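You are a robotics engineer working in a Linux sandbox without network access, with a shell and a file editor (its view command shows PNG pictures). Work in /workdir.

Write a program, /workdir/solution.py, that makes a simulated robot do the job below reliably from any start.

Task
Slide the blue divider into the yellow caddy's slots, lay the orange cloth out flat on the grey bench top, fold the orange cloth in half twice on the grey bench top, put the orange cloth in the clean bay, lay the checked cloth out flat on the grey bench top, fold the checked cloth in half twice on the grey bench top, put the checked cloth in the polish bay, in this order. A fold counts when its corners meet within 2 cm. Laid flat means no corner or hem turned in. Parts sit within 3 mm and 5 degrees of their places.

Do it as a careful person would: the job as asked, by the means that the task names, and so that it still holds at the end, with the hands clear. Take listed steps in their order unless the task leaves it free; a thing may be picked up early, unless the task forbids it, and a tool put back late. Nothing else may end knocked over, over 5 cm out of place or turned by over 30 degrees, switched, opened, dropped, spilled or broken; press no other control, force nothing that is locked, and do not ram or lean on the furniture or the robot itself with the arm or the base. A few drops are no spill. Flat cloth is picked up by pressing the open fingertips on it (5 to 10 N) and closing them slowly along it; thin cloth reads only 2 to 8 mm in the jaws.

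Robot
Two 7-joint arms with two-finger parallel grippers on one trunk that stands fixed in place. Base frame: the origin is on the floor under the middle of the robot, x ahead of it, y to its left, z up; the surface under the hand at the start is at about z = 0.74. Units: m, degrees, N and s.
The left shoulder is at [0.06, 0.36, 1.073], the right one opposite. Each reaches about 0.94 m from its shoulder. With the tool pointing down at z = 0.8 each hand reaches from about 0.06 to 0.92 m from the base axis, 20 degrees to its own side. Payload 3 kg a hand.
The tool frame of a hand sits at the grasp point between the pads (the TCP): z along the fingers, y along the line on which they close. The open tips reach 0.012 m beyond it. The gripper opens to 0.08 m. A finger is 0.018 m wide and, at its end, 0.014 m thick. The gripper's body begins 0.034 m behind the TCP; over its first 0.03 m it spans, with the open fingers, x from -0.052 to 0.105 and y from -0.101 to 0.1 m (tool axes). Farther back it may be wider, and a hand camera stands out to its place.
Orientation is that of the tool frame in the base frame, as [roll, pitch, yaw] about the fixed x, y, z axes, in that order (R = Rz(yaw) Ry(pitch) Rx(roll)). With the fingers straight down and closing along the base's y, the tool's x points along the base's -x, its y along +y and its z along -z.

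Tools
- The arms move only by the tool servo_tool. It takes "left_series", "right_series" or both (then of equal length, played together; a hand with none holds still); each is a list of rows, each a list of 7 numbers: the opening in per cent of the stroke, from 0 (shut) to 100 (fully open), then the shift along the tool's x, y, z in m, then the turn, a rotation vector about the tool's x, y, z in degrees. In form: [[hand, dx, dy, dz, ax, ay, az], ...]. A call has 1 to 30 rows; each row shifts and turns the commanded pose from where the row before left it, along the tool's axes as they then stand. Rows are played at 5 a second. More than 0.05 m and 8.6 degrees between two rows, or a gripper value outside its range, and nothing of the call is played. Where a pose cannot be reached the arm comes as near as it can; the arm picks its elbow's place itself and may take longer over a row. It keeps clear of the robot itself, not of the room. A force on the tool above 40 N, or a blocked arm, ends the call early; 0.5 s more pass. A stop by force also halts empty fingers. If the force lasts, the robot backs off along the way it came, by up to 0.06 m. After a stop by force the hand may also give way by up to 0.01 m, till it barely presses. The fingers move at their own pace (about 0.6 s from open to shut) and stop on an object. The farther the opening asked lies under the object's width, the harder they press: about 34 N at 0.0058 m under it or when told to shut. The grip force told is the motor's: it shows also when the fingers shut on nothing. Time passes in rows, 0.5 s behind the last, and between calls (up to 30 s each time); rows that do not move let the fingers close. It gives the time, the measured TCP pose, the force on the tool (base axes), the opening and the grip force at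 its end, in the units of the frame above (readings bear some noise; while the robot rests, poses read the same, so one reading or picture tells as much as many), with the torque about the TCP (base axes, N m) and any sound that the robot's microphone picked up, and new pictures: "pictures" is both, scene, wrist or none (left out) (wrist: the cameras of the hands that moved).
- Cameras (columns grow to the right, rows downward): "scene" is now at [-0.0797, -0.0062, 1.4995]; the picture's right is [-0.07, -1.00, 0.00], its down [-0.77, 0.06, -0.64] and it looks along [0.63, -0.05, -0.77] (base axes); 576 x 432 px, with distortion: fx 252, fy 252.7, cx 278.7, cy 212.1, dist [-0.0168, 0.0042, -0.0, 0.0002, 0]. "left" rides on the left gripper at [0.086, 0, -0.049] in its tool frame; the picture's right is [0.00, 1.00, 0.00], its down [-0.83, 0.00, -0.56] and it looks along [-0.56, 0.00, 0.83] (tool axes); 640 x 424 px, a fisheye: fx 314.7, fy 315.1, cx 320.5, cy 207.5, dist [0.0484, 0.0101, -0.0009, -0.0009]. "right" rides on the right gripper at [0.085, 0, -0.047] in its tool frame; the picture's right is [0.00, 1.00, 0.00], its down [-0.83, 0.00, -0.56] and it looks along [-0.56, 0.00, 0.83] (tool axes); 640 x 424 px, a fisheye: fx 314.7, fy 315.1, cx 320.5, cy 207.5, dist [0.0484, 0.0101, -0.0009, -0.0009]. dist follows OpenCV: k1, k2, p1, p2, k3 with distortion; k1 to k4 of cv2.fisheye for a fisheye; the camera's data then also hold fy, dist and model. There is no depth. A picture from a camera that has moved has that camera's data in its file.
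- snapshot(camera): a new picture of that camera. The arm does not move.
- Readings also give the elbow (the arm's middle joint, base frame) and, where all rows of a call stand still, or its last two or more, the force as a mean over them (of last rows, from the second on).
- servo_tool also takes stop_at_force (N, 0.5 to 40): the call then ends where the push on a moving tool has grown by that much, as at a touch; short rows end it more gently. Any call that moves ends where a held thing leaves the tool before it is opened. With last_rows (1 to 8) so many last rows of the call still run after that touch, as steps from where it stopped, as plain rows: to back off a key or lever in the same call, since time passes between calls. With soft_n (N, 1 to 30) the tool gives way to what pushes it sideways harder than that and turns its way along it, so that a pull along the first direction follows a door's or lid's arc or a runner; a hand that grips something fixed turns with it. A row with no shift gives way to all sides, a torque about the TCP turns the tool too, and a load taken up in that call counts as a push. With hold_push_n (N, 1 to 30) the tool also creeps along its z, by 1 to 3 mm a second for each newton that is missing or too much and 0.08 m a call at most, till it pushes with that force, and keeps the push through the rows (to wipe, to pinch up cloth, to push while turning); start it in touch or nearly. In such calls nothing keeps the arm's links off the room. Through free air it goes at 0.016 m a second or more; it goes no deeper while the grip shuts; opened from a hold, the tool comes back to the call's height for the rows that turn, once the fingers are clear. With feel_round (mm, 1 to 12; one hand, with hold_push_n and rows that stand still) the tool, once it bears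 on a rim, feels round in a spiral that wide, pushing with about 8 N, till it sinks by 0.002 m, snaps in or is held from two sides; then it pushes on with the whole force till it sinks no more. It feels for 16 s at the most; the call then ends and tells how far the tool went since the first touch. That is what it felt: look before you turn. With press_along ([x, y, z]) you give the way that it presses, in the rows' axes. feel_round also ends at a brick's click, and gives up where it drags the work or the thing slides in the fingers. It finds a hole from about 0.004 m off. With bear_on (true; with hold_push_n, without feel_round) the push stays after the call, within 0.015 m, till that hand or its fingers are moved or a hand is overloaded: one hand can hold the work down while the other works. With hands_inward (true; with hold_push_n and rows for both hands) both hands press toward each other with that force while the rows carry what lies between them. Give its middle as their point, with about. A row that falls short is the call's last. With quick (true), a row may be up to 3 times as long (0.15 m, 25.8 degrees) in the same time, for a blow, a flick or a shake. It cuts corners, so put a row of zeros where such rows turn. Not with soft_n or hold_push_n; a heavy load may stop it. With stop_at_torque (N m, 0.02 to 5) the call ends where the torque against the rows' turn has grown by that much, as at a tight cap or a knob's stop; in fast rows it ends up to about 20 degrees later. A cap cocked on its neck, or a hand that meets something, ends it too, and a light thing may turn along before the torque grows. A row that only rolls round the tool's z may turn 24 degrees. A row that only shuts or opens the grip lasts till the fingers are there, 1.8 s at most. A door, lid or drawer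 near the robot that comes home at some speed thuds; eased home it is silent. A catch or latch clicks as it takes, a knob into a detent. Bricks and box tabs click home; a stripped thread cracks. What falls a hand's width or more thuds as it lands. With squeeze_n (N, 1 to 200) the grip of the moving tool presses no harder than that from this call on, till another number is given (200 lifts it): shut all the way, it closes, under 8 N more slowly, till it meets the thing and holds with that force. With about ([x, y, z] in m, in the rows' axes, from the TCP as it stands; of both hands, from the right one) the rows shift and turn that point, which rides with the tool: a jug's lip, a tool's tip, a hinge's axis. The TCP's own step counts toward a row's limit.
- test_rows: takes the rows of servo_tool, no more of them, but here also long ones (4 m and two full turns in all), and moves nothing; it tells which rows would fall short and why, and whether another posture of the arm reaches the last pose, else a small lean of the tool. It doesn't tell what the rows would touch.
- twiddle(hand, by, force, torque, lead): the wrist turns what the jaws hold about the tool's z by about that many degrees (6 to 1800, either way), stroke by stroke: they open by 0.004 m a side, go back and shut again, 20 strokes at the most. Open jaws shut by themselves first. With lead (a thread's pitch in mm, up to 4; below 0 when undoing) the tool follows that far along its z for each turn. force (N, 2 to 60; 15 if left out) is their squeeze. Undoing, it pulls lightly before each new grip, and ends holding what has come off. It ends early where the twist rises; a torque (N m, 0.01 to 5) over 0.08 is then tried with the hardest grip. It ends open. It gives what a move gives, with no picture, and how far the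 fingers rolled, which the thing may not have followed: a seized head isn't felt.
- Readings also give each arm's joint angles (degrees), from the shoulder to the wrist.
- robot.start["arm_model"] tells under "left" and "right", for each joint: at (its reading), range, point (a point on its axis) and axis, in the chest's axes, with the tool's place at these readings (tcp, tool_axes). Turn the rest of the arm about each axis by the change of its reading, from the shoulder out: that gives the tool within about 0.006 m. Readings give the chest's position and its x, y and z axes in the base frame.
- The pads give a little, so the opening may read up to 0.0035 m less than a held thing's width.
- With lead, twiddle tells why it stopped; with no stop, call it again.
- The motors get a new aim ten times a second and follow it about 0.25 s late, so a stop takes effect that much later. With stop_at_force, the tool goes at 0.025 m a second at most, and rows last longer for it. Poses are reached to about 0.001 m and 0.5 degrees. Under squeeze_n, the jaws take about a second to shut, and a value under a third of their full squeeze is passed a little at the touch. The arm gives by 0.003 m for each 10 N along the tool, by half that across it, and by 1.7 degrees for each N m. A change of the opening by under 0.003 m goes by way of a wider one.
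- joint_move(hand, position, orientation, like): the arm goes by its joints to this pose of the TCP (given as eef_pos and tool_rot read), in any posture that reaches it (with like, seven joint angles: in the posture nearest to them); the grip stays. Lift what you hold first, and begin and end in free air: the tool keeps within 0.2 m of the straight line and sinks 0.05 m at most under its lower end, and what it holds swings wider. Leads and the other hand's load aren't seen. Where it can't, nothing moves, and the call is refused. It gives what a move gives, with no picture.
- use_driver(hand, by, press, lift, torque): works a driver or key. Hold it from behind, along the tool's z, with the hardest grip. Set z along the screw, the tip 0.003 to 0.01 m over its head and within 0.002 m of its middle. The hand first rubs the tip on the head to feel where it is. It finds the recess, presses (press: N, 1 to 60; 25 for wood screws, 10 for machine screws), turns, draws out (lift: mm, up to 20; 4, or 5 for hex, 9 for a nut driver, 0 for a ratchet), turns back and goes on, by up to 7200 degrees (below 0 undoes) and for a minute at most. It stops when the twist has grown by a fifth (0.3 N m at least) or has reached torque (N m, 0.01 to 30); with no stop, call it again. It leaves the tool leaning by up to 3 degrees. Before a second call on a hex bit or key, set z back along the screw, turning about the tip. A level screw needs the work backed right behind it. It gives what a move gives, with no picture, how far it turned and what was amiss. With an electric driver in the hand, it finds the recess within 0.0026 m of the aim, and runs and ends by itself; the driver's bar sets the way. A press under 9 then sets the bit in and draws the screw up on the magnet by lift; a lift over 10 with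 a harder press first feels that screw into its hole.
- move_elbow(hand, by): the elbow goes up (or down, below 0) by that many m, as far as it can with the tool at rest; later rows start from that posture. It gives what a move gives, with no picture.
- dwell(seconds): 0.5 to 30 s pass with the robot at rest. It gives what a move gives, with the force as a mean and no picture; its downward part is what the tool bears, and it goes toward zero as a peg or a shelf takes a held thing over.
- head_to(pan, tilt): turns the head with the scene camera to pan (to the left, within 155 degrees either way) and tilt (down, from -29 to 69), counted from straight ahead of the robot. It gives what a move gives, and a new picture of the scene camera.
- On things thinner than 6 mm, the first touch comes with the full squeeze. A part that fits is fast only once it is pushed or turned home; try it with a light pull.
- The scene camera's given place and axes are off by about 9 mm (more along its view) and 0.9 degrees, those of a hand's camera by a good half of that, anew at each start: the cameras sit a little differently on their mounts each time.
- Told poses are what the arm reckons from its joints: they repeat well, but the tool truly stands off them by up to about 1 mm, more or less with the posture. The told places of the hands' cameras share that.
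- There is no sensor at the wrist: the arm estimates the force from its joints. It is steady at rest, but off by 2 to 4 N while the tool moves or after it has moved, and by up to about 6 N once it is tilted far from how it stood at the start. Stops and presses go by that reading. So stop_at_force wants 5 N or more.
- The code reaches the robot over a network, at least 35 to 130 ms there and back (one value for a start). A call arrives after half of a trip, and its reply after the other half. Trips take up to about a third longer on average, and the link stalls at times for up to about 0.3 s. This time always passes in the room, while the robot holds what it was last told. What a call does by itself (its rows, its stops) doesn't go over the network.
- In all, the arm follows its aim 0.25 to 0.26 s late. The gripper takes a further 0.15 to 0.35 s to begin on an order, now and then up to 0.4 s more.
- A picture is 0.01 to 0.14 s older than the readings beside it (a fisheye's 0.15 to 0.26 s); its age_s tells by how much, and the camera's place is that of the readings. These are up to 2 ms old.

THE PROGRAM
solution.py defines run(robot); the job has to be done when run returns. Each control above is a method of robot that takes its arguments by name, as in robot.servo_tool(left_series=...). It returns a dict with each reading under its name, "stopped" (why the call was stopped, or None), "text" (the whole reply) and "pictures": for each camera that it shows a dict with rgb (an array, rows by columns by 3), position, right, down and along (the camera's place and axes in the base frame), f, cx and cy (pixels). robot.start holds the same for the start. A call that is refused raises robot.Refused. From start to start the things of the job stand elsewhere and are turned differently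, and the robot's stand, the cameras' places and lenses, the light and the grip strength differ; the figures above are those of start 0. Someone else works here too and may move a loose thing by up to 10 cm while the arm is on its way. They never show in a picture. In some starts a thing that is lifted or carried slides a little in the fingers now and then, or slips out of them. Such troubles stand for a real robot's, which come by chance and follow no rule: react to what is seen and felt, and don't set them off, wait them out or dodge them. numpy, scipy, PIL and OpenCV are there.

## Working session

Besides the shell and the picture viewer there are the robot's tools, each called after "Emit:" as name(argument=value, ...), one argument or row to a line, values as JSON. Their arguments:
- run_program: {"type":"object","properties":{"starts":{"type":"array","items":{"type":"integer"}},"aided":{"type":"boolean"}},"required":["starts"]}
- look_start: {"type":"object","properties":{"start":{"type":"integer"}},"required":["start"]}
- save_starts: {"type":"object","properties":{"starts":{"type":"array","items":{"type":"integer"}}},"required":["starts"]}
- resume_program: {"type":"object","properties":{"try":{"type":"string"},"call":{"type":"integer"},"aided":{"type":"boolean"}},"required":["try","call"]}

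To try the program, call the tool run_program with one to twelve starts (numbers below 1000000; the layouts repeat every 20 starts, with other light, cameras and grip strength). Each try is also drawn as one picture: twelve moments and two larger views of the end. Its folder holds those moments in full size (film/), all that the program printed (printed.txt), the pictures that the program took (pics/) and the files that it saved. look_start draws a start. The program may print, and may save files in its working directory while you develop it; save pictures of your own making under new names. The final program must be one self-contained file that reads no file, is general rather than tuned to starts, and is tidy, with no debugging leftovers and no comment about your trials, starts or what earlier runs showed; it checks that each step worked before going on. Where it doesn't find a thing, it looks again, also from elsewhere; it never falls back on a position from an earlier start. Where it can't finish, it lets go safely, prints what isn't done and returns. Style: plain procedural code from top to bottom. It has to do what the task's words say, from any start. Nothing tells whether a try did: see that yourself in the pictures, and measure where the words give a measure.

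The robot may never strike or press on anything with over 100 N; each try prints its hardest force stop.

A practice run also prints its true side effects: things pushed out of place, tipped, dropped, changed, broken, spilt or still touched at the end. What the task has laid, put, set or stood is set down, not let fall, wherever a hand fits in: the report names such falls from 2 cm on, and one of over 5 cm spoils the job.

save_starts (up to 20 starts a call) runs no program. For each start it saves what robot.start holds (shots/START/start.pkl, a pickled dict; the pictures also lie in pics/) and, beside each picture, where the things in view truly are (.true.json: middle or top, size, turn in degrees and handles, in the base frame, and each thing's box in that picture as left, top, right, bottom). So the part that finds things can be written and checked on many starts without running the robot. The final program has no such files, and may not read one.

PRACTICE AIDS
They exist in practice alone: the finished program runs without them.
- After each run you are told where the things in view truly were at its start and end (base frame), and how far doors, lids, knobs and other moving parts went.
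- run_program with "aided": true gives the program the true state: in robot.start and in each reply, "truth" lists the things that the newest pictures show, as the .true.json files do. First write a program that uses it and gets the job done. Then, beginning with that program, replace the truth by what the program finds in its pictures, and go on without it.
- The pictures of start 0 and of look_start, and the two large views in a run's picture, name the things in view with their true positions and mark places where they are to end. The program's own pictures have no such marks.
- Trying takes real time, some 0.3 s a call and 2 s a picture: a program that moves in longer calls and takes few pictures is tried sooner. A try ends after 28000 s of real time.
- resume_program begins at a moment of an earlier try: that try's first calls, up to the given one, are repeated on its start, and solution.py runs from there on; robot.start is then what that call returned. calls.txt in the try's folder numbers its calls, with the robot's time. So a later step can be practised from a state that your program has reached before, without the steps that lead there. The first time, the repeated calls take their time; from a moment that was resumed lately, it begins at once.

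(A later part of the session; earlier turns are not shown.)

View /workdir/view/w.png

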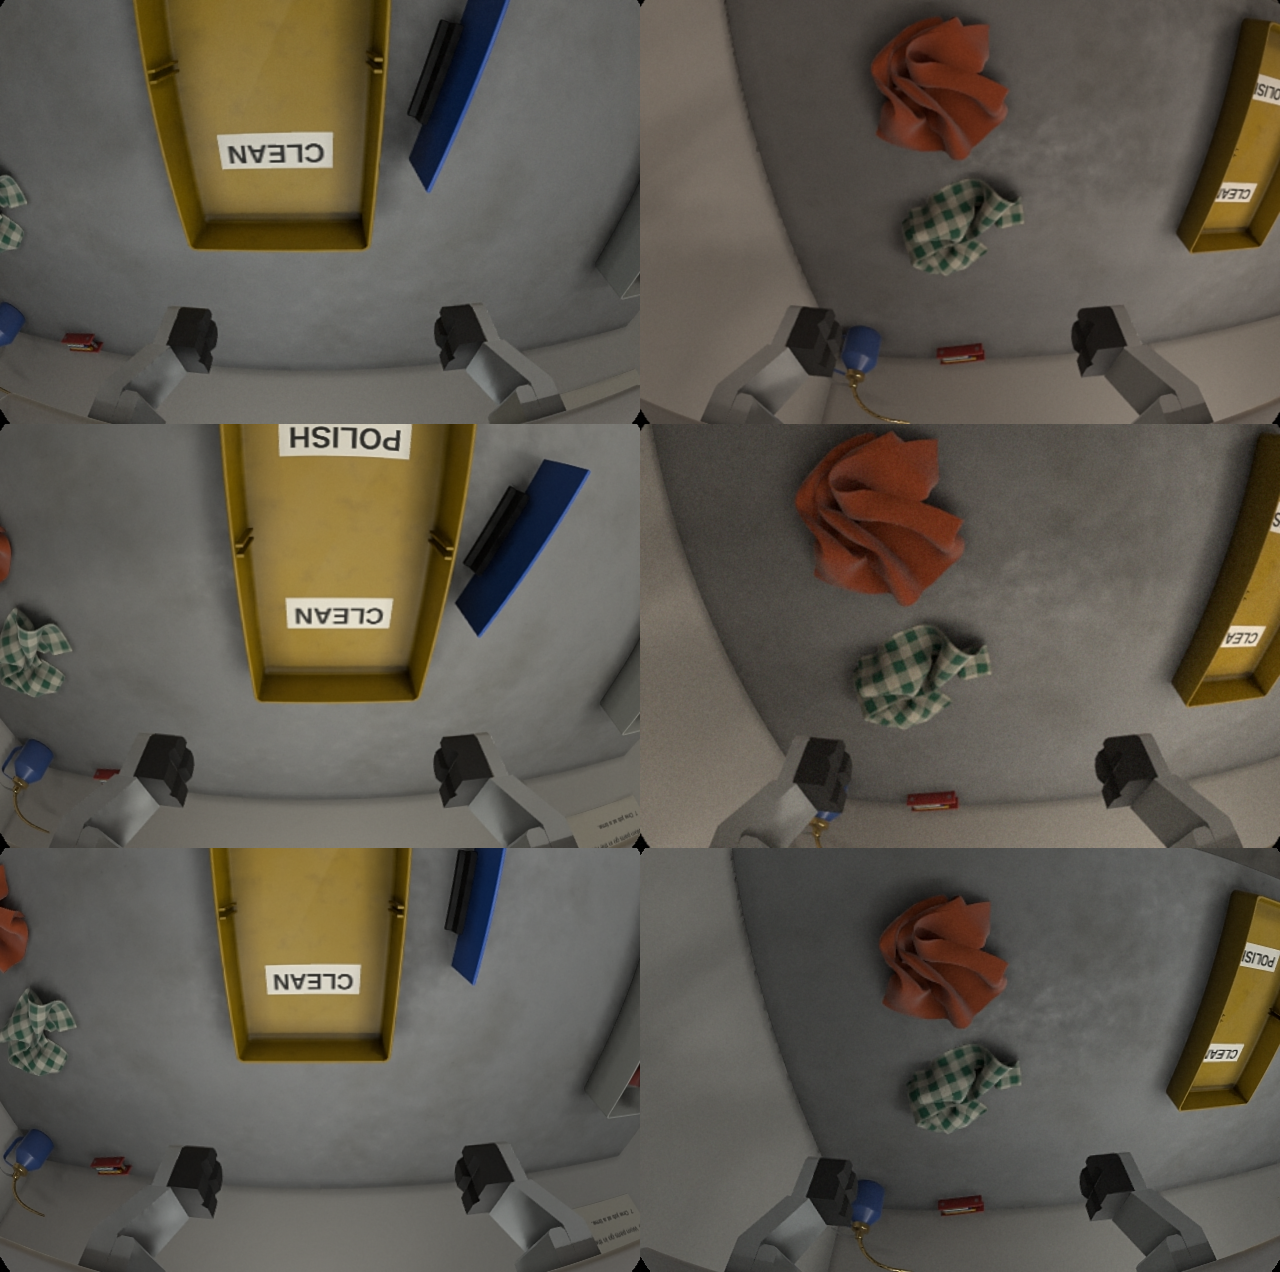

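```bash
mkdir -p /workdir/dev && cd /workdir/dev && cat > base.py <<'EOF'
import numpy as np
import cv2
from scipy.spatial.transform import Rotation as Rot

HANDS = ("left", "right")
S = {}


def begin(robot):
    S.update(robot=robot, now=robot.start, grip={"left": 100.0, "right": 100.0})


def pose(hand):
    now = S["now"]
    return np.array(now[hand + "_eef_pos"], float), Rot.from_euler("xyz", now[hand + "_tool_rot"], degrees=True).as_matrix()


def down(yaw=0.0, lean=0.0, roll=0.0):
    """Tool pointing down; its camera is on the side opposite to the heading yaw; lean tips the fingers toward the heading."""
    return (Rot.from_euler("z", yaw, degrees=True) * Rot.from_euler("y", -lean, degrees=True) * Rot.from_euler("x", roll, degrees=True)).as_matrix() @ np.diag([-1.0, 1.0, -1.0])


def between(a, b, t):
    turn = Rot.from_matrix(a[1].T @ b[1]).as_rotvec()
    return a[0] + t * (b[0] - a[0]), a[1] @ Rot.from_rotvec(t * turn).as_matrix()


def steps_for(a, b, step, turn):
    angle = np.degrees(Rot.from_matrix(a[1].T @ b[1]).magnitude())
    return max(1, int(np.ceil(np.linalg.norm(b[0] - a[0]) / step - 1e-6)), int(np.ceil(angle / turn - 1e-6)))


def play(paths, grips=None, **options):
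    """paths: hand -> list of poses, one a row."""
    count = len(next(iter(paths.values())))
    last = {h: pose(h) for h in paths}
    pictures = options.pop("pictures", None)
    for first in range(0, count, 30):
        series = {}
        for h, path in paths.items():
            rows = []
            for i in range(first, min(first + 30, count)):
                p, R = path[i]
                shift = last[h][1].T @ (p - last[h][0])
                turn = np.degrees(Rot.from_matrix(last[h][1].T @ R).as_rotvec())
                if grips and h in grips:
                    S["grip"][h] = float(grips[h][i])
                rows.append([S["grip"][h]] + [float(v) for v in shift] + [float(v) for v in turn])
                last[h] = (p, R)
            series[h + "_series"] = rows
        if pictures and first + 30 >= count:
            options["pictures"] = pictures
        S["now"] = S["robot"].servo_tool(**series, **options)
        if S["now"]["stopped"]:
            break
    return S["now"]


def move(step=0.045, turn=8.0, grip=None, rest=0, **kw):
    """left= / right= : a pose or a list of poses; None in a pose keeps that part."""
    ways = {}
    for h in HANDS:
        if h in kw:
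            w = kw.pop(h)
            ways[h] = w if isinstance(w, list) else [w]
    at = {h: pose(h) for h in ways}
    paths = {h: [] for h in ways}
    for i in range(max(len(w) for w in ways.values())):
        to = {}
        for h, w in ways.items():
            p, R = w[min(i, len(w) - 1)]
            to[h] = (at[h][0] if p is None else np.array(p, float), at[h][1] if R is None else R)
        n = max(steps_for(at[h], to[h], step, turn) for h in ways)
        for h in ways:
            paths[h] += [between(at[h], to[h], (k + 1) / n) for k in range(n)]
        at = to
    for h in ways:
        paths[h] += [at[h]] * rest
        if grip is not None:
            S["grip"][h] = float(grip[h] if isinstance(grip, dict) else grip)
    return play(paths, **kw)


def fingers(hands, values, **options):
    hands = [hands] if isinstance(hands, str) else hands
    return play({h: [pose(h)] * len(values) for h in hands}, {h: values for h in hands}, **options)


def snap(camera):
    reply = S["robot"].snapshot(camera=camera)
    S["snap"] = reply
    return reply["pictures"][camera]


def project(cam, pts):
    d = np.asarray(pts, float) - cam["position"]
    x, y, z = d @ cam["right"], d @ cam["down"], d @ cam["along"]
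    k = cam["dist"]
    if cam["model"] == "fisheye":
        r = np.hypot(x, y) + 1e-12
        t = np.arctan2(r, z)
        t2 = t * t
        s = t * (1 + t2 * (k[0] + t2 * (k[1] + t2 * (k[2] + t2 * k[3])))) / r
        u, v = x * s, y * s
    else:
        z = np.maximum(z, 1e-3)
        a, b = x / z, y / z
        r2 = a * a + b * b
        s = 1 + r2 * (k[0] + r2 * (k[1] + r2 * k[4]))
        u = a * s + 2 * k[2] * a * b + k[3] * (r2 + 2 * a * a)
        v = b * s + k[2] * (r2 + 2 * b * b) + 2 * k[3] * a * b
    return np.stack([cam["cx"] + cam["f"] * u, cam["cy"] + cam["fy"] * v], -1)


def rays(cam, px):
    px = np.asarray(px, float)
    u, v = (px[..., 0] - cam["cx"]) / cam["f"], (px[..., 1] - cam["cy"]) / cam["fy"]
    k = cam["dist"]
    if cam["model"] == "fisheye":
        r = np.hypot(u, v) + 1e-12
        t = r.copy()
        for _ in range(8):
            t2 = t * t
            t = r / (1 + t2 * (k[0] + t2 * (k[1] + t2 * (k[2] + t2 * k[3]))))
        x, y, z = u / r * np.sin(t), v / r * np.sin(t), np.cos(t)
    else:
        x, y = u.copy(), v.copy()
        for _ in range(8):
            r2 = x * x + y * y
            s = 1 + r2 * (k[0] + r2 * (k[1] + r2 * k[4]))
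            x, y = (u - 2 * k[2] * x * y - k[3] * (r2 + 2 * x * x)) / s, (v - k[2] * (r2 + 2 * y * y) - 2 * k[3] * x * y) / s
        z = np.ones_like(x)
    d = x[..., None] * cam["right"] + y[..., None] * cam["down"] + z[..., None] * cam["along"]
    return d / np.linalg.norm(d, axis=-1, keepdims=True)


def on_level(cam, px, z):
    d = rays(cam, px)
    return cam["position"] + d * ((z - cam["position"][2]) / np.minimum(d[..., 2], -1e-6))[..., None]

EOF
cat > aid.py <<'EOF'

def truth(name, reply=None):
    for r in ([reply] if reply else [S.get("snap"), S["now"], S["robot"].start]):
        if r and r.get("truth"):
            t = r["truth"]
            t = t["things"] if isinstance(t, dict) and "things" in t else t
            if isinstance(t, dict):
                if name in t:
                    return t[name]
                continue
            for o in t:
                if o["name"] == name:
                    return o


def say(tag=""):
    n = S["now"]
    print(tag, "t=%.1f" % n["clock"], "stop:", n["stopped"], *["| %s %s %s F%s w%.4f g%.0f" % (h[0].upper(), n[h + "_eef_pos"], n[h + "_tool_rot"], n[h + "_wrist_force"], n[h + "_grip_width"], n[h + "_gripper_force"]) for h in HANDS], flush=True)


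def cl(name):
    t = truth(name)
    print("   ", name, t and (t["own_corners"], t["lies_open"], t["top_z"]), flush=True)
    return t

EOF
cat > e1.py <<'EOF'
import time
def run(robot):
    begin(robot)
    print(robot.start["truth"])
    t0=time.time()
    c = truth("orange cloth")
    k = np.array(c["own_corners"][3])
    move(right=([k[0]-0.012,k[1]+0.018,0.80], down(0)), left=([0.5,0.2,1.0], down(0)), grip=60)
    say("above"); print(time.time()-t0)
    snap("right")
    move(right=([k[0]-0.012,k[1]+0.018,0.745], None), stop_at_force=6)
    say("touch"); print(time.time()-t0)
    print(S["now"]["text"])
    snap("right")
    fingers("right", list(np.linspace(55,0,10))+[0,0], hold_push_n=7)
    say("pinch"); print(time.time()-t0)
    print(S["now"]["text"])
    snap("right")
    move(right=([0.45,-0.15,1.22], None))
    say("lift"); print(time.time()-t0)
    snap("scene"); cl("orange cloth")
    snap("right")
    S["now"]=robot.dwell(seconds=3); print(time.time()-t0)
    snap("scene"); cl("orange cloth")
    move(left=([0.45,0.2,1.05], down(-90,50)))
    say("look")
    snap("left"); cl("orange cloth")
    move(right=[([0.45,-0.3,1.1], None),([0.45,-0.15,0.85], None),([0.45,0.05,0.78], None)])
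    fingers("right",[60,60,60])
    move(right=([0.35,-0.1,1.1], None))
    snap("scene"); cl("orange cloth"); snap("right")
    say("end"); print(time.time()-t0)
EOF
cat base.py aid.py e1.py > ../solution.py
```

```text
(no output)
```

Emit:
run_program(
  starts=[0],
  aided=true,
)

```text
start 0: the program ran to its end; ended at 27 s after 18 calls; force stops 1, the hardest at 40 N; side effects: none; picture: runs/002_start0/film.png
truly, at the start (base frame, m): blue divider middle [0.489, 0.421, 0.78], turned -70.0 degrees; orange cloth middle [0.412, -0.271, 0.758], its own corners [[0.389, -0.289, 0.741], [0.35, -0.206, 0.741], [0.438, -0.183, 0.741], [0.485, -0.351, 0.741]], 30% lying open; grey bench top top [0.645, 0.295, 0.74], turned 90.0 degrees; clean bay top [0.57, 0.25, 0.744], turned -180.0 degrees; checked cloth middle [0.638, -0.255, 0.757], its own corners [[0.694, -0.303, 0.744], [0.683, -0.192, 0.743], [0.63, -0.143, 0.744], [0.603, -0.316, 0.745]], 27% lying open; polish bay top [0.38, 0.25, 0.744], turned -180.0 degrees; yellow wiper caddy middle [0.475, 0.25, 0.767], turned -180.0 degrees; divider rest middle [0.489, 0.421, 0.751], turned -70.0 degrees
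truly, at the end (base frame, m): blue divider middle [0.489, 0.421, 0.78], turned -70.0 degrees; orange cloth middle [0.441, -0.092, 0.746], its own corners [[0.332, -0.143, 0.75], [0.455, -0.273, 0.741], [0.447, -0.136, 0.741], [0.478, 0.067, 0.768]], 63% lying open; grey bench top top [0.645, 0.295, 0.74], turned 90.0 degrees; clean bay top [0.57, 0.25, 0.744], turned -180.0 degrees; checked cloth middle [0.638, -0.255, 0.757], its own corners [[0.694, -0.303, 0.744], [0.683, -0.192, 0.743], [0.63, -0.143, 0.744], [0.603, -0.316, 0.745]], 27% lying open; polish bay top [0.38, 0.25, 0.744], turned -180.0 degrees; yellow wiper caddy middle [0.475, 0.25, 0.767], turned -180.0 degrees; divider rest middle [0.489, 0.421, 0.751], turned -70.0 degrees
 the force on the tool passed its limit at 40 N (the readings are from after the stop); the commanded pose is now the measured one | L [0.4991, 0.1993, 1.0] [180.0, 0.0, -179.9] F[-0.9, 0.3, -0.6] w0.0481 g0 | R [0.473, -0.3327, 0.7536] [179.5, 0.1, -179.7] F[-0.5, -0.4, 4.0] w0.0108 g10
21.53068995475769
clock: 8.7
left_eef_pos: [0.4991, 0.1993, 1.0]
left_tool_rot: [180.0, 0.0, -179.9]
left_wrist_force: [-0.9, 0.3, -0.6]
left_mean force: [-0.44, -0.3, -0.6]
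left_ft_torque: [-0.02, -0.14, -0.08]
left_grip_width: 0.0481
left_gripper_force: 0.1
left_joint angles: [10.8, -8.3, 9.2, 139.4, 1.7, 48.9, 18.8]
left_elbow: [0.0919, 0.3409, 1.3971]
right_eef_pos: [0.473, -0.3327, 0.7536]
right_tool_rot: [179.5, 0.1, -179.7]
right_wrist_force: [-0.5, -0.4, 4.0]
right_mean force: [-0.18, 0.89, 6.76]
right_ft_torque: [-0.03, 0.08, 0.12]
right_grip_width: 0.0108
right_gripper_force: 10.3
right_joint angles: [1.6, 22.9, 1.6, 150.4, -1.4, 6.5, 4.2]
right_elbow: [0.2591, -0.3521, 1.3321]
right joints allow a turn about the tool's z of: [160.0, -260.0]
chest position: [-0.0001, 0.0002, 1.0731]
chest axes: [[1.0, 0.0, 0.0002], [0.0, 1.0, 0.0], [-0.0002, 0.0, 1.0]]
head pan, tilt: [-4.2, 50.6]
stops so far: 1, the hardest at 40 N
stopped in row 9 (right hand): the force on the tool passed its limit at 40 N (the readings are from after the stop); the commanded pose is now the measured one
lift t=11.8 stop: None | L [0.4994, 0.1993, 0.9998] [180.0, 0.0, -179.9] F[-0.5, -0.4, -0.3] w0.0481 g0 | R [0.4493, -0.1508, 1.2192] [179.6, 0.5, -179.9] F[1.0, 0.7, -0.2] w0.0027 g12
31.262723445892334
    orange cloth ([[0.417, -0.179, 1.005], [0.431, -0.085, 0.884], [0.502, -0.09, 0.993], [0.472, -0.156, 1.201]], 0.17, 1.226)
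40.63130831718445
    orange cloth ([[0.43, -0.172, 1.005], [0.428, -0.11, 0.879], [0.491, -0.104, 0.989], [0.472, -0.156, 1.201]], 0.15, 1.226)
look t=18.8 stop: None | L [0.4505, 0.2004, 1.0499] [180.0, 50.0, 90.0] F[1.4, 1.0, 1.5] w0.0481 g0 | R [0.4496, -0.1508, 1.2191] [179.6, 0.4, -179.9] F[0.1, 0.1, -0.7] w0.0027 g12
    orange cloth ([[0.426, -0.174, 1.005], [0.425, -0.109, 0.879], [0.489, -0.099, 0.99], [0.472, -0.156, 1.2]], 0.15, 1.226)
    orange cloth ([[0.332, -0.143, 0.75], [0.455, -0.273, 0.741], [0.447, -0.136, 0.741], [0.478, 0.067, 0.768]], 0.63, 0.768)
end t=27.0 stop: None | L [0.4507, 0.2005, 1.0498] [180.0, 50.0, 90.0] F[1.3, 0.2, 2.8] w0.0481 g0 | R [0.3505, -0.1009, 1.0993] [179.4, 0.4, -179.8] F[0.6, -0.5, -0.4] w0.0478 g0
68.38136959075928
```

View /workdir/runs/002_start0/film.png

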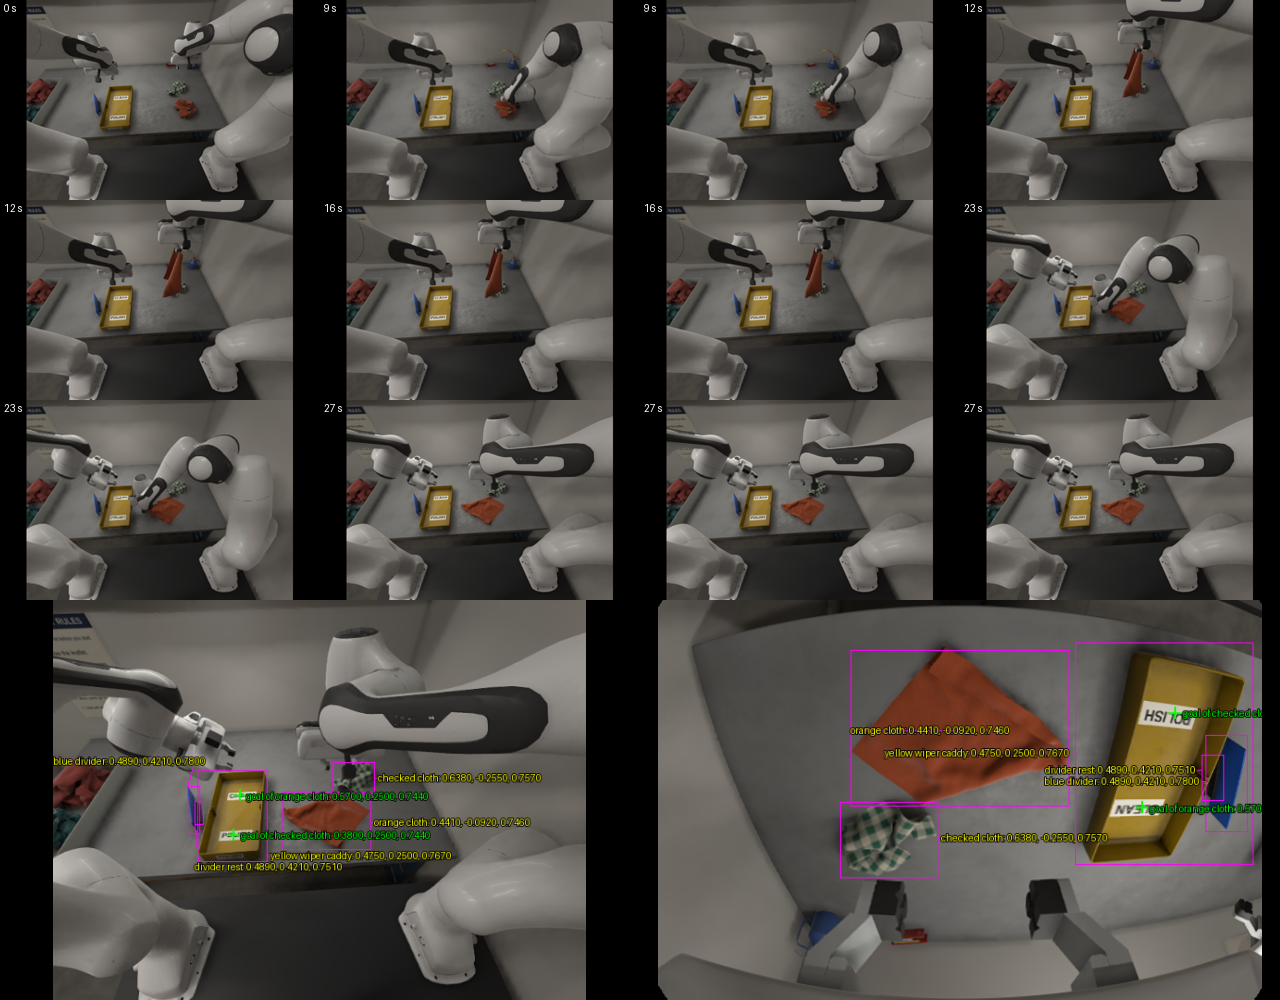

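```bash
cd /workdir/runs/002_start0; ls . pics film; cat calls.txt | cut -c1-200; sed -n 2,32p printed.txt | cut -c1-300
cat > /workdir/dev/mont.py <<'EOF'
import sys, glob, cv2, numpy as np, os
def mont(files, out, cols=3, w=640):
    ims=[]
    for f in files:
        im=cv2.imread(f) if isinstance(f,str) else f
        h=int(w*0.6625)
        s=min(w/im.shape[1],h/im.shape[0])
        im=cv2.resize(im,None,fx=s,fy=s,interpolation=cv2.INTER_AREA if s<1 else cv2.INTER_CUBIC)
        c=np.zeros((h,w,3),np.uint8); c[:im.shape[0],:im.shape[1]]=im[:h,:w]
        if isinstance(f,str): cv2.putText(c,os.path.basename(f)[:-4],(5,18),0,0.55,(0,255,255),1)
        ims.append(c)
    while len(ims)%cols: ims.append(np.zeros_like(ims[0]))
    cv2.imwrite(out,np.vstack([np.hstack(ims[i:i+cols]) for i in range(0,len(ims),cols)]))
if __name__=="__main__":
    d=glob.glob(f'/workdir/runs/{int(sys.argv[1]):03d}_*')[0]
    files=sorted(glob.glob(d+'/pics/*.png'))
    cols=int(os.environ.get('C',3)); w=int(os.environ.get('W',640))
    if len(sys.argv)>2:
        keep=[]
        for a in sys.argv[2:]:
            if '-' in a:
                lo,hi=map(int,a.split('-')); keep+=[f for f in files if lo<=int(os.path.basename(f)[:3])<=hi]
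            elif a.isdigit(): keep+=[f for f in files if int(os.path.basename(f)[:3])==int(a)]
            else: keep+=sorted(glob.glob(d+'/'+a))
        files=keep
    mont(files,'/workdir/view/m.png',cols,w); print(len(files))
EOF
python3 /workdir/dev/mont.py 2 1-99
```

```text
.:
calls.txt
film
film.png
pics
printed.txt
solution.py

film:
00_0s.png
01_9s.png
02_9s.png
03_12s.png
04_12s.png
05_16s.png
06_16s.png
07_23s.png
08_23s.png
09_27s.png
10_27s.png
11_27s.png

pics:
000_left.json
000_left.png
000_right.json
000_right.png
000_scene.json
000_scene.png
002_right.json
002_right.png
004_right.json
004_right.png
007_right.json
007_right.png
009_scene.json
009_scene.png
010_right.json
010_right.png
012_scene.json
012_scene.png
014_left.json
014_left.png
019_scene.json
019_scene.png
020_right.json
020_right.png
1 1.8 s servo_tool
2 1.9 s snapshot
3 4.7 s servo_tool
4 4.8 s snapshot
5 8.7 s servo_tool
6 8.8 s snapshot
7 11.8 s servo_tool
8 11.8 s snapshot
9 11.9 s snapshot
10 15.5 s dwell
11 15.6 s snapshot
12 18.8 s servo_tool
13 18.9 s snapshot
14 22.9 s servo_tool
15 24.7 s servo_tool
16 27.0 s servo_tool
17 27.1 s snapshot
18 27.2 s snapshot
above t=1.8 stop: None | L [0.499, 0.1998, 0.9998] [179.9, 0.0, -179.9] F[1.1, 0.1, -0.4] w0.0481 g0 | R [0.473, -0.3332, 0.8008] [179.9, 0.1, -179.9] F[0.2, 0.5, -0.1] w0.0481 g0
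2.182603597640991
touch t=4.7 stop: stopped in row 2 (right hand): the force on the tool changed by as much as was asked; the commanded pose now lies on the row's line, as far along as the tool got | L [0.4993, 0.1993, 0.9999] [180.0, 0.0, -179.9] F[-0.4, 0.1, -0.4] w0.0481 g0 | R [0.4733, -0.3328, 0.7534] [179.4, 0.
9.27598786354065
clock: 4.7
left_eef_pos: [0.4993, 0.1993, 0.9999]
left_tool_rot: [180.0, 0.0, -179.9]
left_wrist_force: [-0.4, 0.1, -0.4]
left_ft_torque: [-0.02, -0.07, -0.06]
left_grip_width: 0.0481
left_gripper_force: 0.1
left_joint angles: [10.8, -8.3, 9.2, 139.4, 1.7, 48.9, 18.8]
left_elbow: [0.0919, 0.3409, 1.3971]
right_eef_pos: [0.4733, -0.3328, 0.7534]
right_tool_rot: [179.4, 0.0, -179.8]
right_wrist_force: [-1.2, -1.3, 6.9]
right_ft_torque: [0.03, 0.02, 0.13]
right_grip_width: 0.0478
right_gripper_force: 0.1
right_joint angles: [1.3, 23.0, 1.9, 150.3, -1.3, 6.7, 4.1]
right_elbow: [0.2591, -0.3529, 1.3322]
right joints allow a turn about the tool's z of: [160.0, -260.0]
chest position: [0.0002, 0.0002, 1.0731]
chest axes: [[1.0, 0.0001, -0.0001], [-0.0001, 1.0, 0.0], [0.0001, 0.0, 1.0]]
head pan, tilt: [-4.2, 50.6]
stopped in row 2 (right hand): the force on the tool changed by as much as was asked; the commanded pose now lies on the row's line, as far along as the tool got
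pinch t=8.7 stop: stopped in row 9 (right hand): the force on the tool passed its limit at 40 N (the readings are from after the stop); the commanded pose is now the measured one | L [0.4991, 0.1993, 1.0] [180.0, 0.0, -179.9] F[-0.9, 0.3, -0.6] w0.0481 g0 | R [0.473, -0.3327, 0.7536] [179.5, 0.1, -1
21.53068995475769
clock: 8.7
left_eef_pos: [0.4991, 0.1993, 1.0]
left_tool_rot: [180.0, 0.0, -179.9]
9
```

View /workdir/view/m.png

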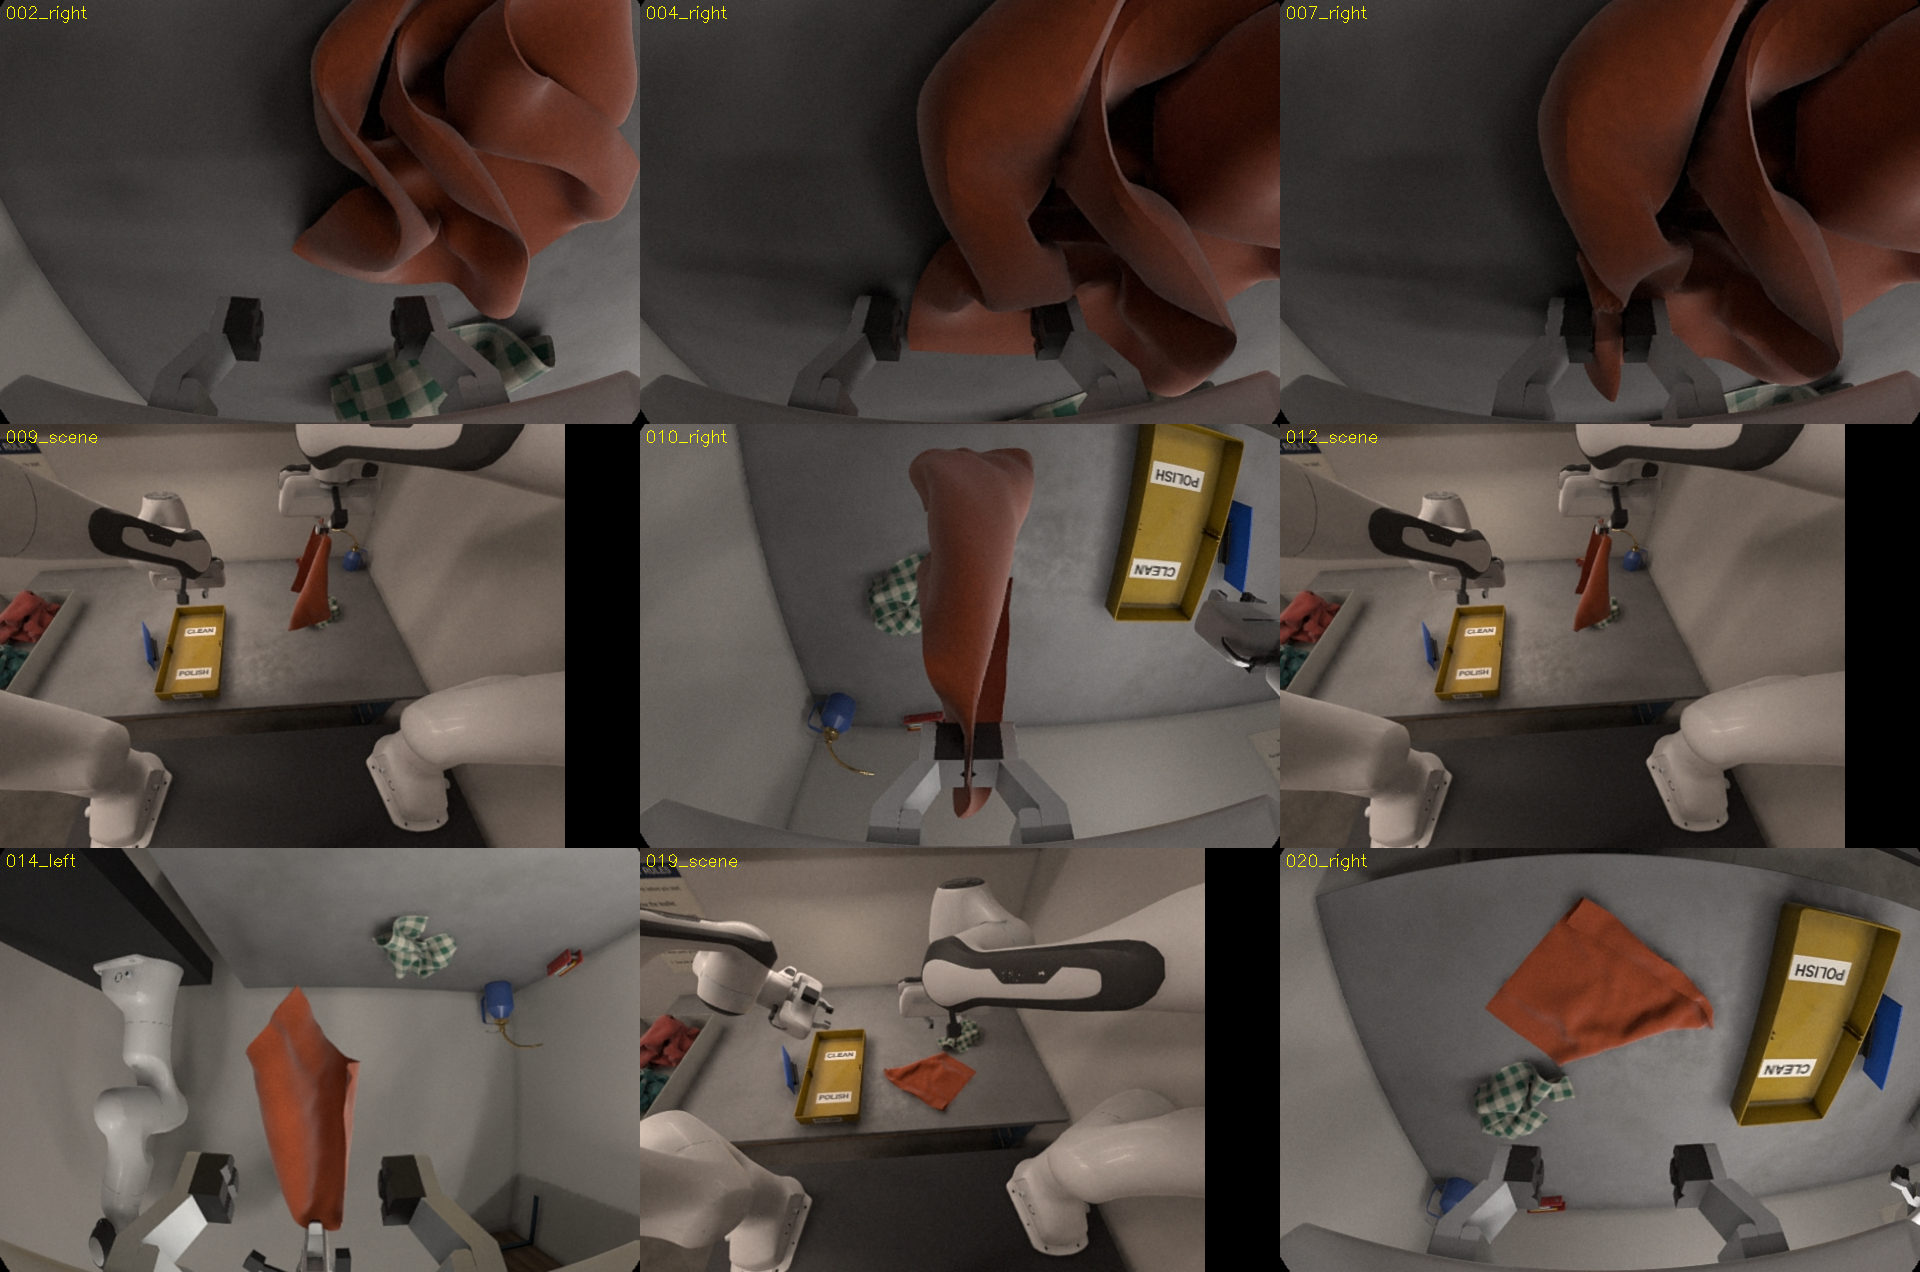

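```bash
cd /workdir/dev && cat > tools.py <<'EOF'
import glob, json, os, numpy as np, cv2
from base import *
def rundir(n): return glob.glob(f'/workdir/runs/{int(n):03d}_*')[0]
def load(f):
    cam=json.load(open(f[:-4]+'.json'))
    for k in ('position','right','down','along','dist'): cam[k]=np.array(cam[k],float)
    cam['rgb']=cv2.imread(f)[:,:,::-1].copy()
    return cam
def pic(n,i): return load(glob.glob(rundir(n)+f'/pics/{i:03d}_*.png')[0])
def top(cam,x0,x1,y0,y1,z=0.742,res=0.001,marks=()):
    xs=np.arange(x1,x0,-res); ys=np.arange(y1,y0,-res)
    P=np.stack(np.broadcast_arrays(xs[:,None],ys[None,:],z),-1)
    uv=project(cam,P).astype(np.float32)
    im=cv2.remap(cam['rgb'][:,:,::-1].copy(),uv[...,0],uv[...,1],cv2.INTER_CUBIC)
    for i,m in enumerate(marks):
        q=on_level(cam,project(cam,np.array(m)),z) if len(m)==3 else m
        c=(int((y1-q[1])/res),int((x1-q[0])/res))
        cv2.circle(im,c,3,(0,255,255),1); cv2.putText(im,str(i),(c[0]+4,c[1]-4),0,0.5,(0,255,255),1)
    return im
def gain(im,g=1.5): return np.clip(im.astype(float)*g,0,255).astype(np.uint8)
EOF
python3 -c "
from tools import *
m=[[0.332, -0.143, 0.75], [0.455, -0.273, 0.741], [0.447, -0.136, 0.741], [0.478, 0.067, 0.768]]
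a=top(pic(2,20),0.22,0.8,-0.4,0.2,marks=m); b=top(pic(2,19),0.22,0.8,-0.4,0.2,marks=m)
cv2.imwrite('../view/t.png',gain(np.hstack([a,b])))
"
```

```text
(no output)
```

View /workdir/view/t.png

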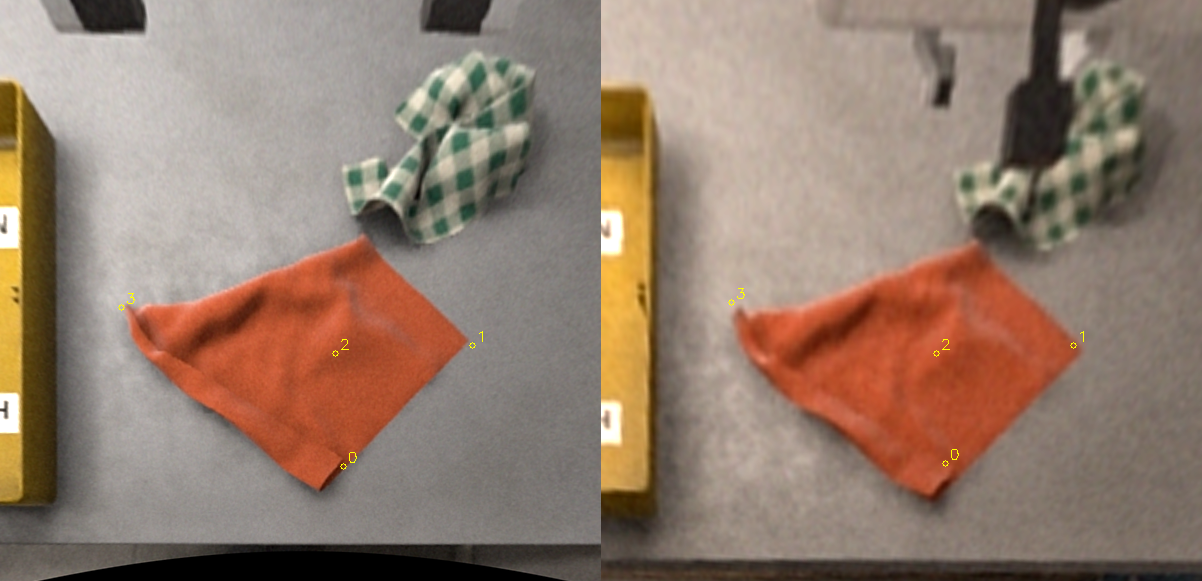

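```bash
cd /workdir/dev && cat > e2.py <<'EOF'
import time
Z=0.74
def look():
    move(right=([0.42,-0.10,1.12], down(0,-25)), left=([0.45,0.25,1.0], down(0)))
    snap("right"); return cl("orange cloth")
def run(robot):
    begin(robot)
    t0=time.time()
    S["grip"]={"left":60,"right":60}
    a=np.array([0.455,0.035]); b=np.array([0.335,-0.115])
    d=(a-b)/np.linalg.norm(a-b)
    yaw=np.degrees(np.arctan2(d[1],d[0]))
    print("yaw",yaw)
    move(left=([0.45,0.15,0.95],down(yaw-180)), right=([0.33,-0.16,0.95],down(yaw)),grip=45)
    say("hi")
    move(left=([*a,0.785],None), right=([*b,0.785],None))
    say("above")
    move(left=([*a,0.745],None), right=([*b,0.745],None),stop_at_force=6)
    say("touch")
    fingers(HANDS,[45]*3,hold_push_n=6)
    say("push")
    fingers(HANDS,list(np.linspace(40,0,9))+[0],pictures="wrist")
    say("pinch"); cl("orange cloth")
    move(left=([*a,0.85],None), right=([*b,0.85],None))
    say("up")
    move(left=([0.68,0.095,1.05],down(-90)), right=([0.68,-0.105,1.05],down(90)),rest=3,pictures="both")
    say("hang"); cl("orange cloth")
    print(time.time()-t0)
    move(left=[([0.64,0.095,0.97],None),([0.42,0.095,0.78],None),([0.33,0.095,0.76],None)], right=[([0.64,-0.105,0.97],None),([0.42,-0.105,0.78],None),([0.33,-0.105,0.76],None)],step=0.03,pictures="both")
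    say("laid"); cl("orange cloth")
    fingers(HANDS,[15,30,45])
    move(left=([0.33,0.12,0.9],None), right=([0.33,-0.13,0.9],None))
    look()
    say("end"); print(time.time()-t0)
EOF
cat base.py aid.py e2.py > ../solution.py
```

```text
(no output)
```

Emit:
resume_program(
  try="002_start0",
  call=18,
  aided=true,
)

```text
start 0: the program ran to its end; ended at 64 s after 12 calls; force stops 1, the hardest at 40 N; side effects: none; picture: runs/003_start0/film.png
truly, at the start (base frame, m): blue divider middle [0.489, 0.421, 0.78], turned -70.0 degrees; orange cloth middle [0.412, -0.271, 0.758], its own corners [[0.389, -0.289, 0.741], [0.35, -0.206, 0.741], [0.438, -0.183, 0.741], [0.485, -0.351, 0.741]], 30% lying open; grey bench top top [0.645, 0.295, 0.74], turned 90.0 degrees; clean bay top [0.57, 0.25, 0.744], turned -180.0 degrees; checked cloth middle [0.638, -0.255, 0.757], its own corners [[0.694, -0.303, 0.744], [0.683, -0.192, 0.743], [0.63, -0.143, 0.744], [0.603, -0.316, 0.745]], 27% lying open; polish bay top [0.38, 0.25, 0.744], turned -180.0 degrees; yellow wiper caddy middle [0.475, 0.25, 0.767], turned -180.0 degrees; divider rest middle [0.489, 0.421, 0.751], turned -70.0 degrees
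truly, at the end (base frame, m): blue divider middle [0.489, 0.421, 0.78], turned -70.0 degrees; orange cloth middle [0.419, 0.019, 0.744], its own corners [[0.314, -0.132, 0.755], [0.562, -0.079, 0.741], [0.531, 0.149, 0.762], [0.283, 0.131, 0.75]], 90% lying open; grey bench top top [0.645, 0.295, 0.74], turned 90.0 degrees; clean bay top [0.57, 0.25, 0.744], turned -180.0 degrees; checked cloth middle [0.638, -0.255, 0.757], its own corners [[0.694, -0.303, 0.744], [0.683, -0.192, 0.743], [0.63, -0.143, 0.744], [0.603, -0.316, 0.745]], 27% lying open; polish bay top [0.38, 0.25, 0.744], turned -180.0 degrees; yellow wiper caddy middle [0.475, 0.25, 0.767], turned -180.0 degrees; divider rest middle [0.489, 0.421, 0.751], turned -70.0 degrees
yaw 51.34019174590991
hi t=29.4 stop: None | L [0.4502, 0.15, 0.9495] [-179.9, 0.0, 50.9] F[1.1, 0.6, 0.7] w0.0359 g0 | R [0.3295, -0.1592, 0.9503] [180.0, 0.0, -128.4] F[0.2, 1.1, 0.0] w0.0356 g0
above t=31.0 stop: None | L [0.4545, 0.0351, 0.7853] [-179.9, 0.1, 51.1] F[0.5, 0.2, 1.2] w0.0359 g0 | R [0.3351, -0.1145, 0.785] [-179.9, -0.1, -128.6] F[0.7, 0.2, -0.4] w0.0356 g0
touch t=33.2 stop: stopped in row 1 (left hand): the force on the tool changed by as much as was asked; the commanded pose now lies on the row's line, as far along as the tool got | L [0.4562, 0.0355, 0.7551] [-180.0, 0.1, 51.0] F[-0.3, -0.6, 1.3] w0.0359 g0 | R [0.335, -0.1147, 0.7541] [179.7, 0.0, -128.5] F[0.7, 0.6, 7.0] w0.0354 g0
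push t=34.4 stop: None | L [0.4565, 0.0358, 0.7547] [179.9, 0.1, 51.0] F[-0.8, -0.3, 5.9] w0.0359 g0 | R [0.3355, -0.1145, 0.7544] [179.7, 0.1, -128.5] F[-0.5, -1.0, 3.9] w0.0356 g0
pinch t=44.8 stop: None | L [0.4564, 0.0356, 0.7549] [179.7, 0.0, 51.3] F[0.7, -2.4, 5.2] w0.0022 g34 | R [0.3362, -0.1143, 0.7544] [179.9, 0.1, -128.3] F[0.2, 0.1, 5.8] w0.0024 g31
    orange cloth ([[0.337, -0.134, 0.742], [0.469, -0.262, 0.741], [0.447, -0.137, 0.741], [0.453, 0.051, 0.765]], 0.58, 0.767)
up t=46.0 stop: None | L [0.4549, 0.0356, 0.8472] [-180.0, 0.0, 51.3] F[-1.1, -0.2, 0.3] w0.0019 g34 | R [0.3343, -0.115, 0.8488] [179.8, 0.1, -128.4] F[0.6, -0.1, 0.1] w0.0024 g31
hang t=49.0 stop: None | L [0.6801, 0.0947, 1.05] [180.0, 0.1, 89.9] F[-0.5, 0.0, 0.2] w0.0019 g34 | R [0.68, -0.1059, 1.0509] [-179.9, 0.1, -90.2] F[0.4, 0.4, -0.3] w0.0024 g31
    orange cloth ([[0.685, -0.128, 1.038], [0.658, -0.087, 0.792], [0.686, 0.148, 0.835], [0.642, 0.125, 1.019]], 0.13, 1.052)
88.71552801132202
laid t=53.2 stop: None | L [0.3308, 0.0961, 0.7605] [180.0, 0.1, 89.9] F[0.4, -0.4, 1.0] w0.0019 g34 | R [0.3307, -0.1066, 0.7594] [-179.9, 0.0, -90.2] F[0.6, 0.7, -0.9] w0.0024 g31
    orange cloth ([[0.338, -0.128, 0.747], [0.562, -0.079, 0.741], [0.531, 0.149, 0.762], [0.294, 0.134, 0.748]], 0.84, 0.767)
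    orange cloth ([[0.314, -0.132, 0.755], [0.562, -0.079, 0.741], [0.531, 0.149, 0.762], [0.283, 0.131, 0.75]], 0.9, 0.762)
end t=64.2 stop: None | L [0.4502, 0.2495, 1.0006] [-179.9, 0.1, 179.9] F[0.2, -1.0, -1.2] w0.0359 g0 | R [0.4196, -0.0992, 1.1211] [-179.7, -25.0, 179.9] F[-0.1, -0.1, -0.4] w0.0365 g0
143.00307321548462
```

```bash
cd /workdir; ls runs; cat runs/003*/printed.txt | cut -c1-330; python3 dev/mont.py 3 1-99
```

```text
002_start0
003_start0
yaw 51.34019174590991
hi t=29.4 stop: None | L [0.4502, 0.15, 0.9495] [-179.9, 0.0, 50.9] F[1.1, 0.6, 0.7] w0.0359 g0 | R [0.3295, -0.1592, 0.9503] [180.0, 0.0, -128.4] F[0.2, 1.1, 0.0] w0.0356 g0
above t=31.0 stop: None | L [0.4545, 0.0351, 0.7853] [-179.9, 0.1, 51.1] F[0.5, 0.2, 1.2] w0.0359 g0 | R [0.3351, -0.1145, 0.785] [-179.9, -0.1, -128.6] F[0.7, 0.2, -0.4] w0.0356 g0
touch t=33.2 stop: stopped in row 1 (left hand): the force on the tool changed by as much as was asked; the commanded pose now lies on the row's line, as far along as the tool got | L [0.4562, 0.0355, 0.7551] [-180.0, 0.1, 51.0] F[-0.3, -0.6, 1.3] w0.0359 g0 | R [0.335, -0.1147, 0.7541] [179.7, 0.0, -128.5] F[0.7, 0.6, 7.0] w0.0
push t=34.4 stop: None | L [0.4565, 0.0358, 0.7547] [179.9, 0.1, 51.0] F[-0.8, -0.3, 5.9] w0.0359 g0 | R [0.3355, -0.1145, 0.7544] [179.7, 0.1, -128.5] F[-0.5, -1.0, 3.9] w0.0356 g0
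pinch t=44.8 stop: None | L [0.4564, 0.0356, 0.7549] [179.7, 0.0, 51.3] F[0.7, -2.4, 5.2] w0.0022 g34 | R [0.3362, -0.1143, 0.7544] [179.9, 0.1, -128.3] F[0.2, 0.1, 5.8] w0.0024 g31
    orange cloth ([[0.337, -0.134, 0.742], [0.469, -0.262, 0.741], [0.447, -0.137, 0.741], [0.453, 0.051, 0.765]], 0.58, 0.767)
up t=46.0 stop: None | L [0.4549, 0.0356, 0.8472] [-180.0, 0.0, 51.3] F[-1.1, -0.2, 0.3] w0.0019 g34 | R [0.3343, -0.115, 0.8488] [179.8, 0.1, -128.4] F[0.6, -0.1, 0.1] w0.0024 g31
hang t=49.0 stop: None | L [0.6801, 0.0947, 1.05] [180.0, 0.1, 89.9] F[-0.5, 0.0, 0.2] w0.0019 g34 | R [0.68, -0.1059, 1.0509] [-179.9, 0.1, -90.2] F[0.4, 0.4, -0.3] w0.0024 g31
    orange cloth ([[0.685, -0.128, 1.038], [0.658, -0.087, 0.792], [0.686, 0.148, 0.835], [0.642, 0.125, 1.019]], 0.13, 1.052)
88.71552801132202
laid t=53.2 stop: None | L [0.3308, 0.0961, 0.7605] [180.0, 0.1, 89.9] F[0.4, -0.4, 1.0] w0.0019 g34 | R [0.3307, -0.1066, 0.7594] [-179.9, 0.0, -90.2] F[0.6, 0.7, -0.9] w0.0024 g31
    orange cloth ([[0.338, -0.128, 0.747], [0.562, -0.079, 0.741], [0.531, 0.149, 0.762], [0.294, 0.134, 0.748]], 0.84, 0.767)
    orange cloth ([[0.314, -0.132, 0.755], [0.562, -0.079, 0.741], [0.531, 0.149, 0.762], [0.283, 0.131, 0.75]], 0.9, 0.762)
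end t=64.2 stop: None | L [0.4502, 0.2495, 1.0006] [-179.9, 0.1, 179.9] F[0.2, -1.0, -1.2] w0.0359 g0 | R [0.4196, -0.0992, 1.1211] [-179.7, -25.0, 179.9] F[-0.1, -0.1, -0.4] w0.0365 g0
143.00307321548462
10
```

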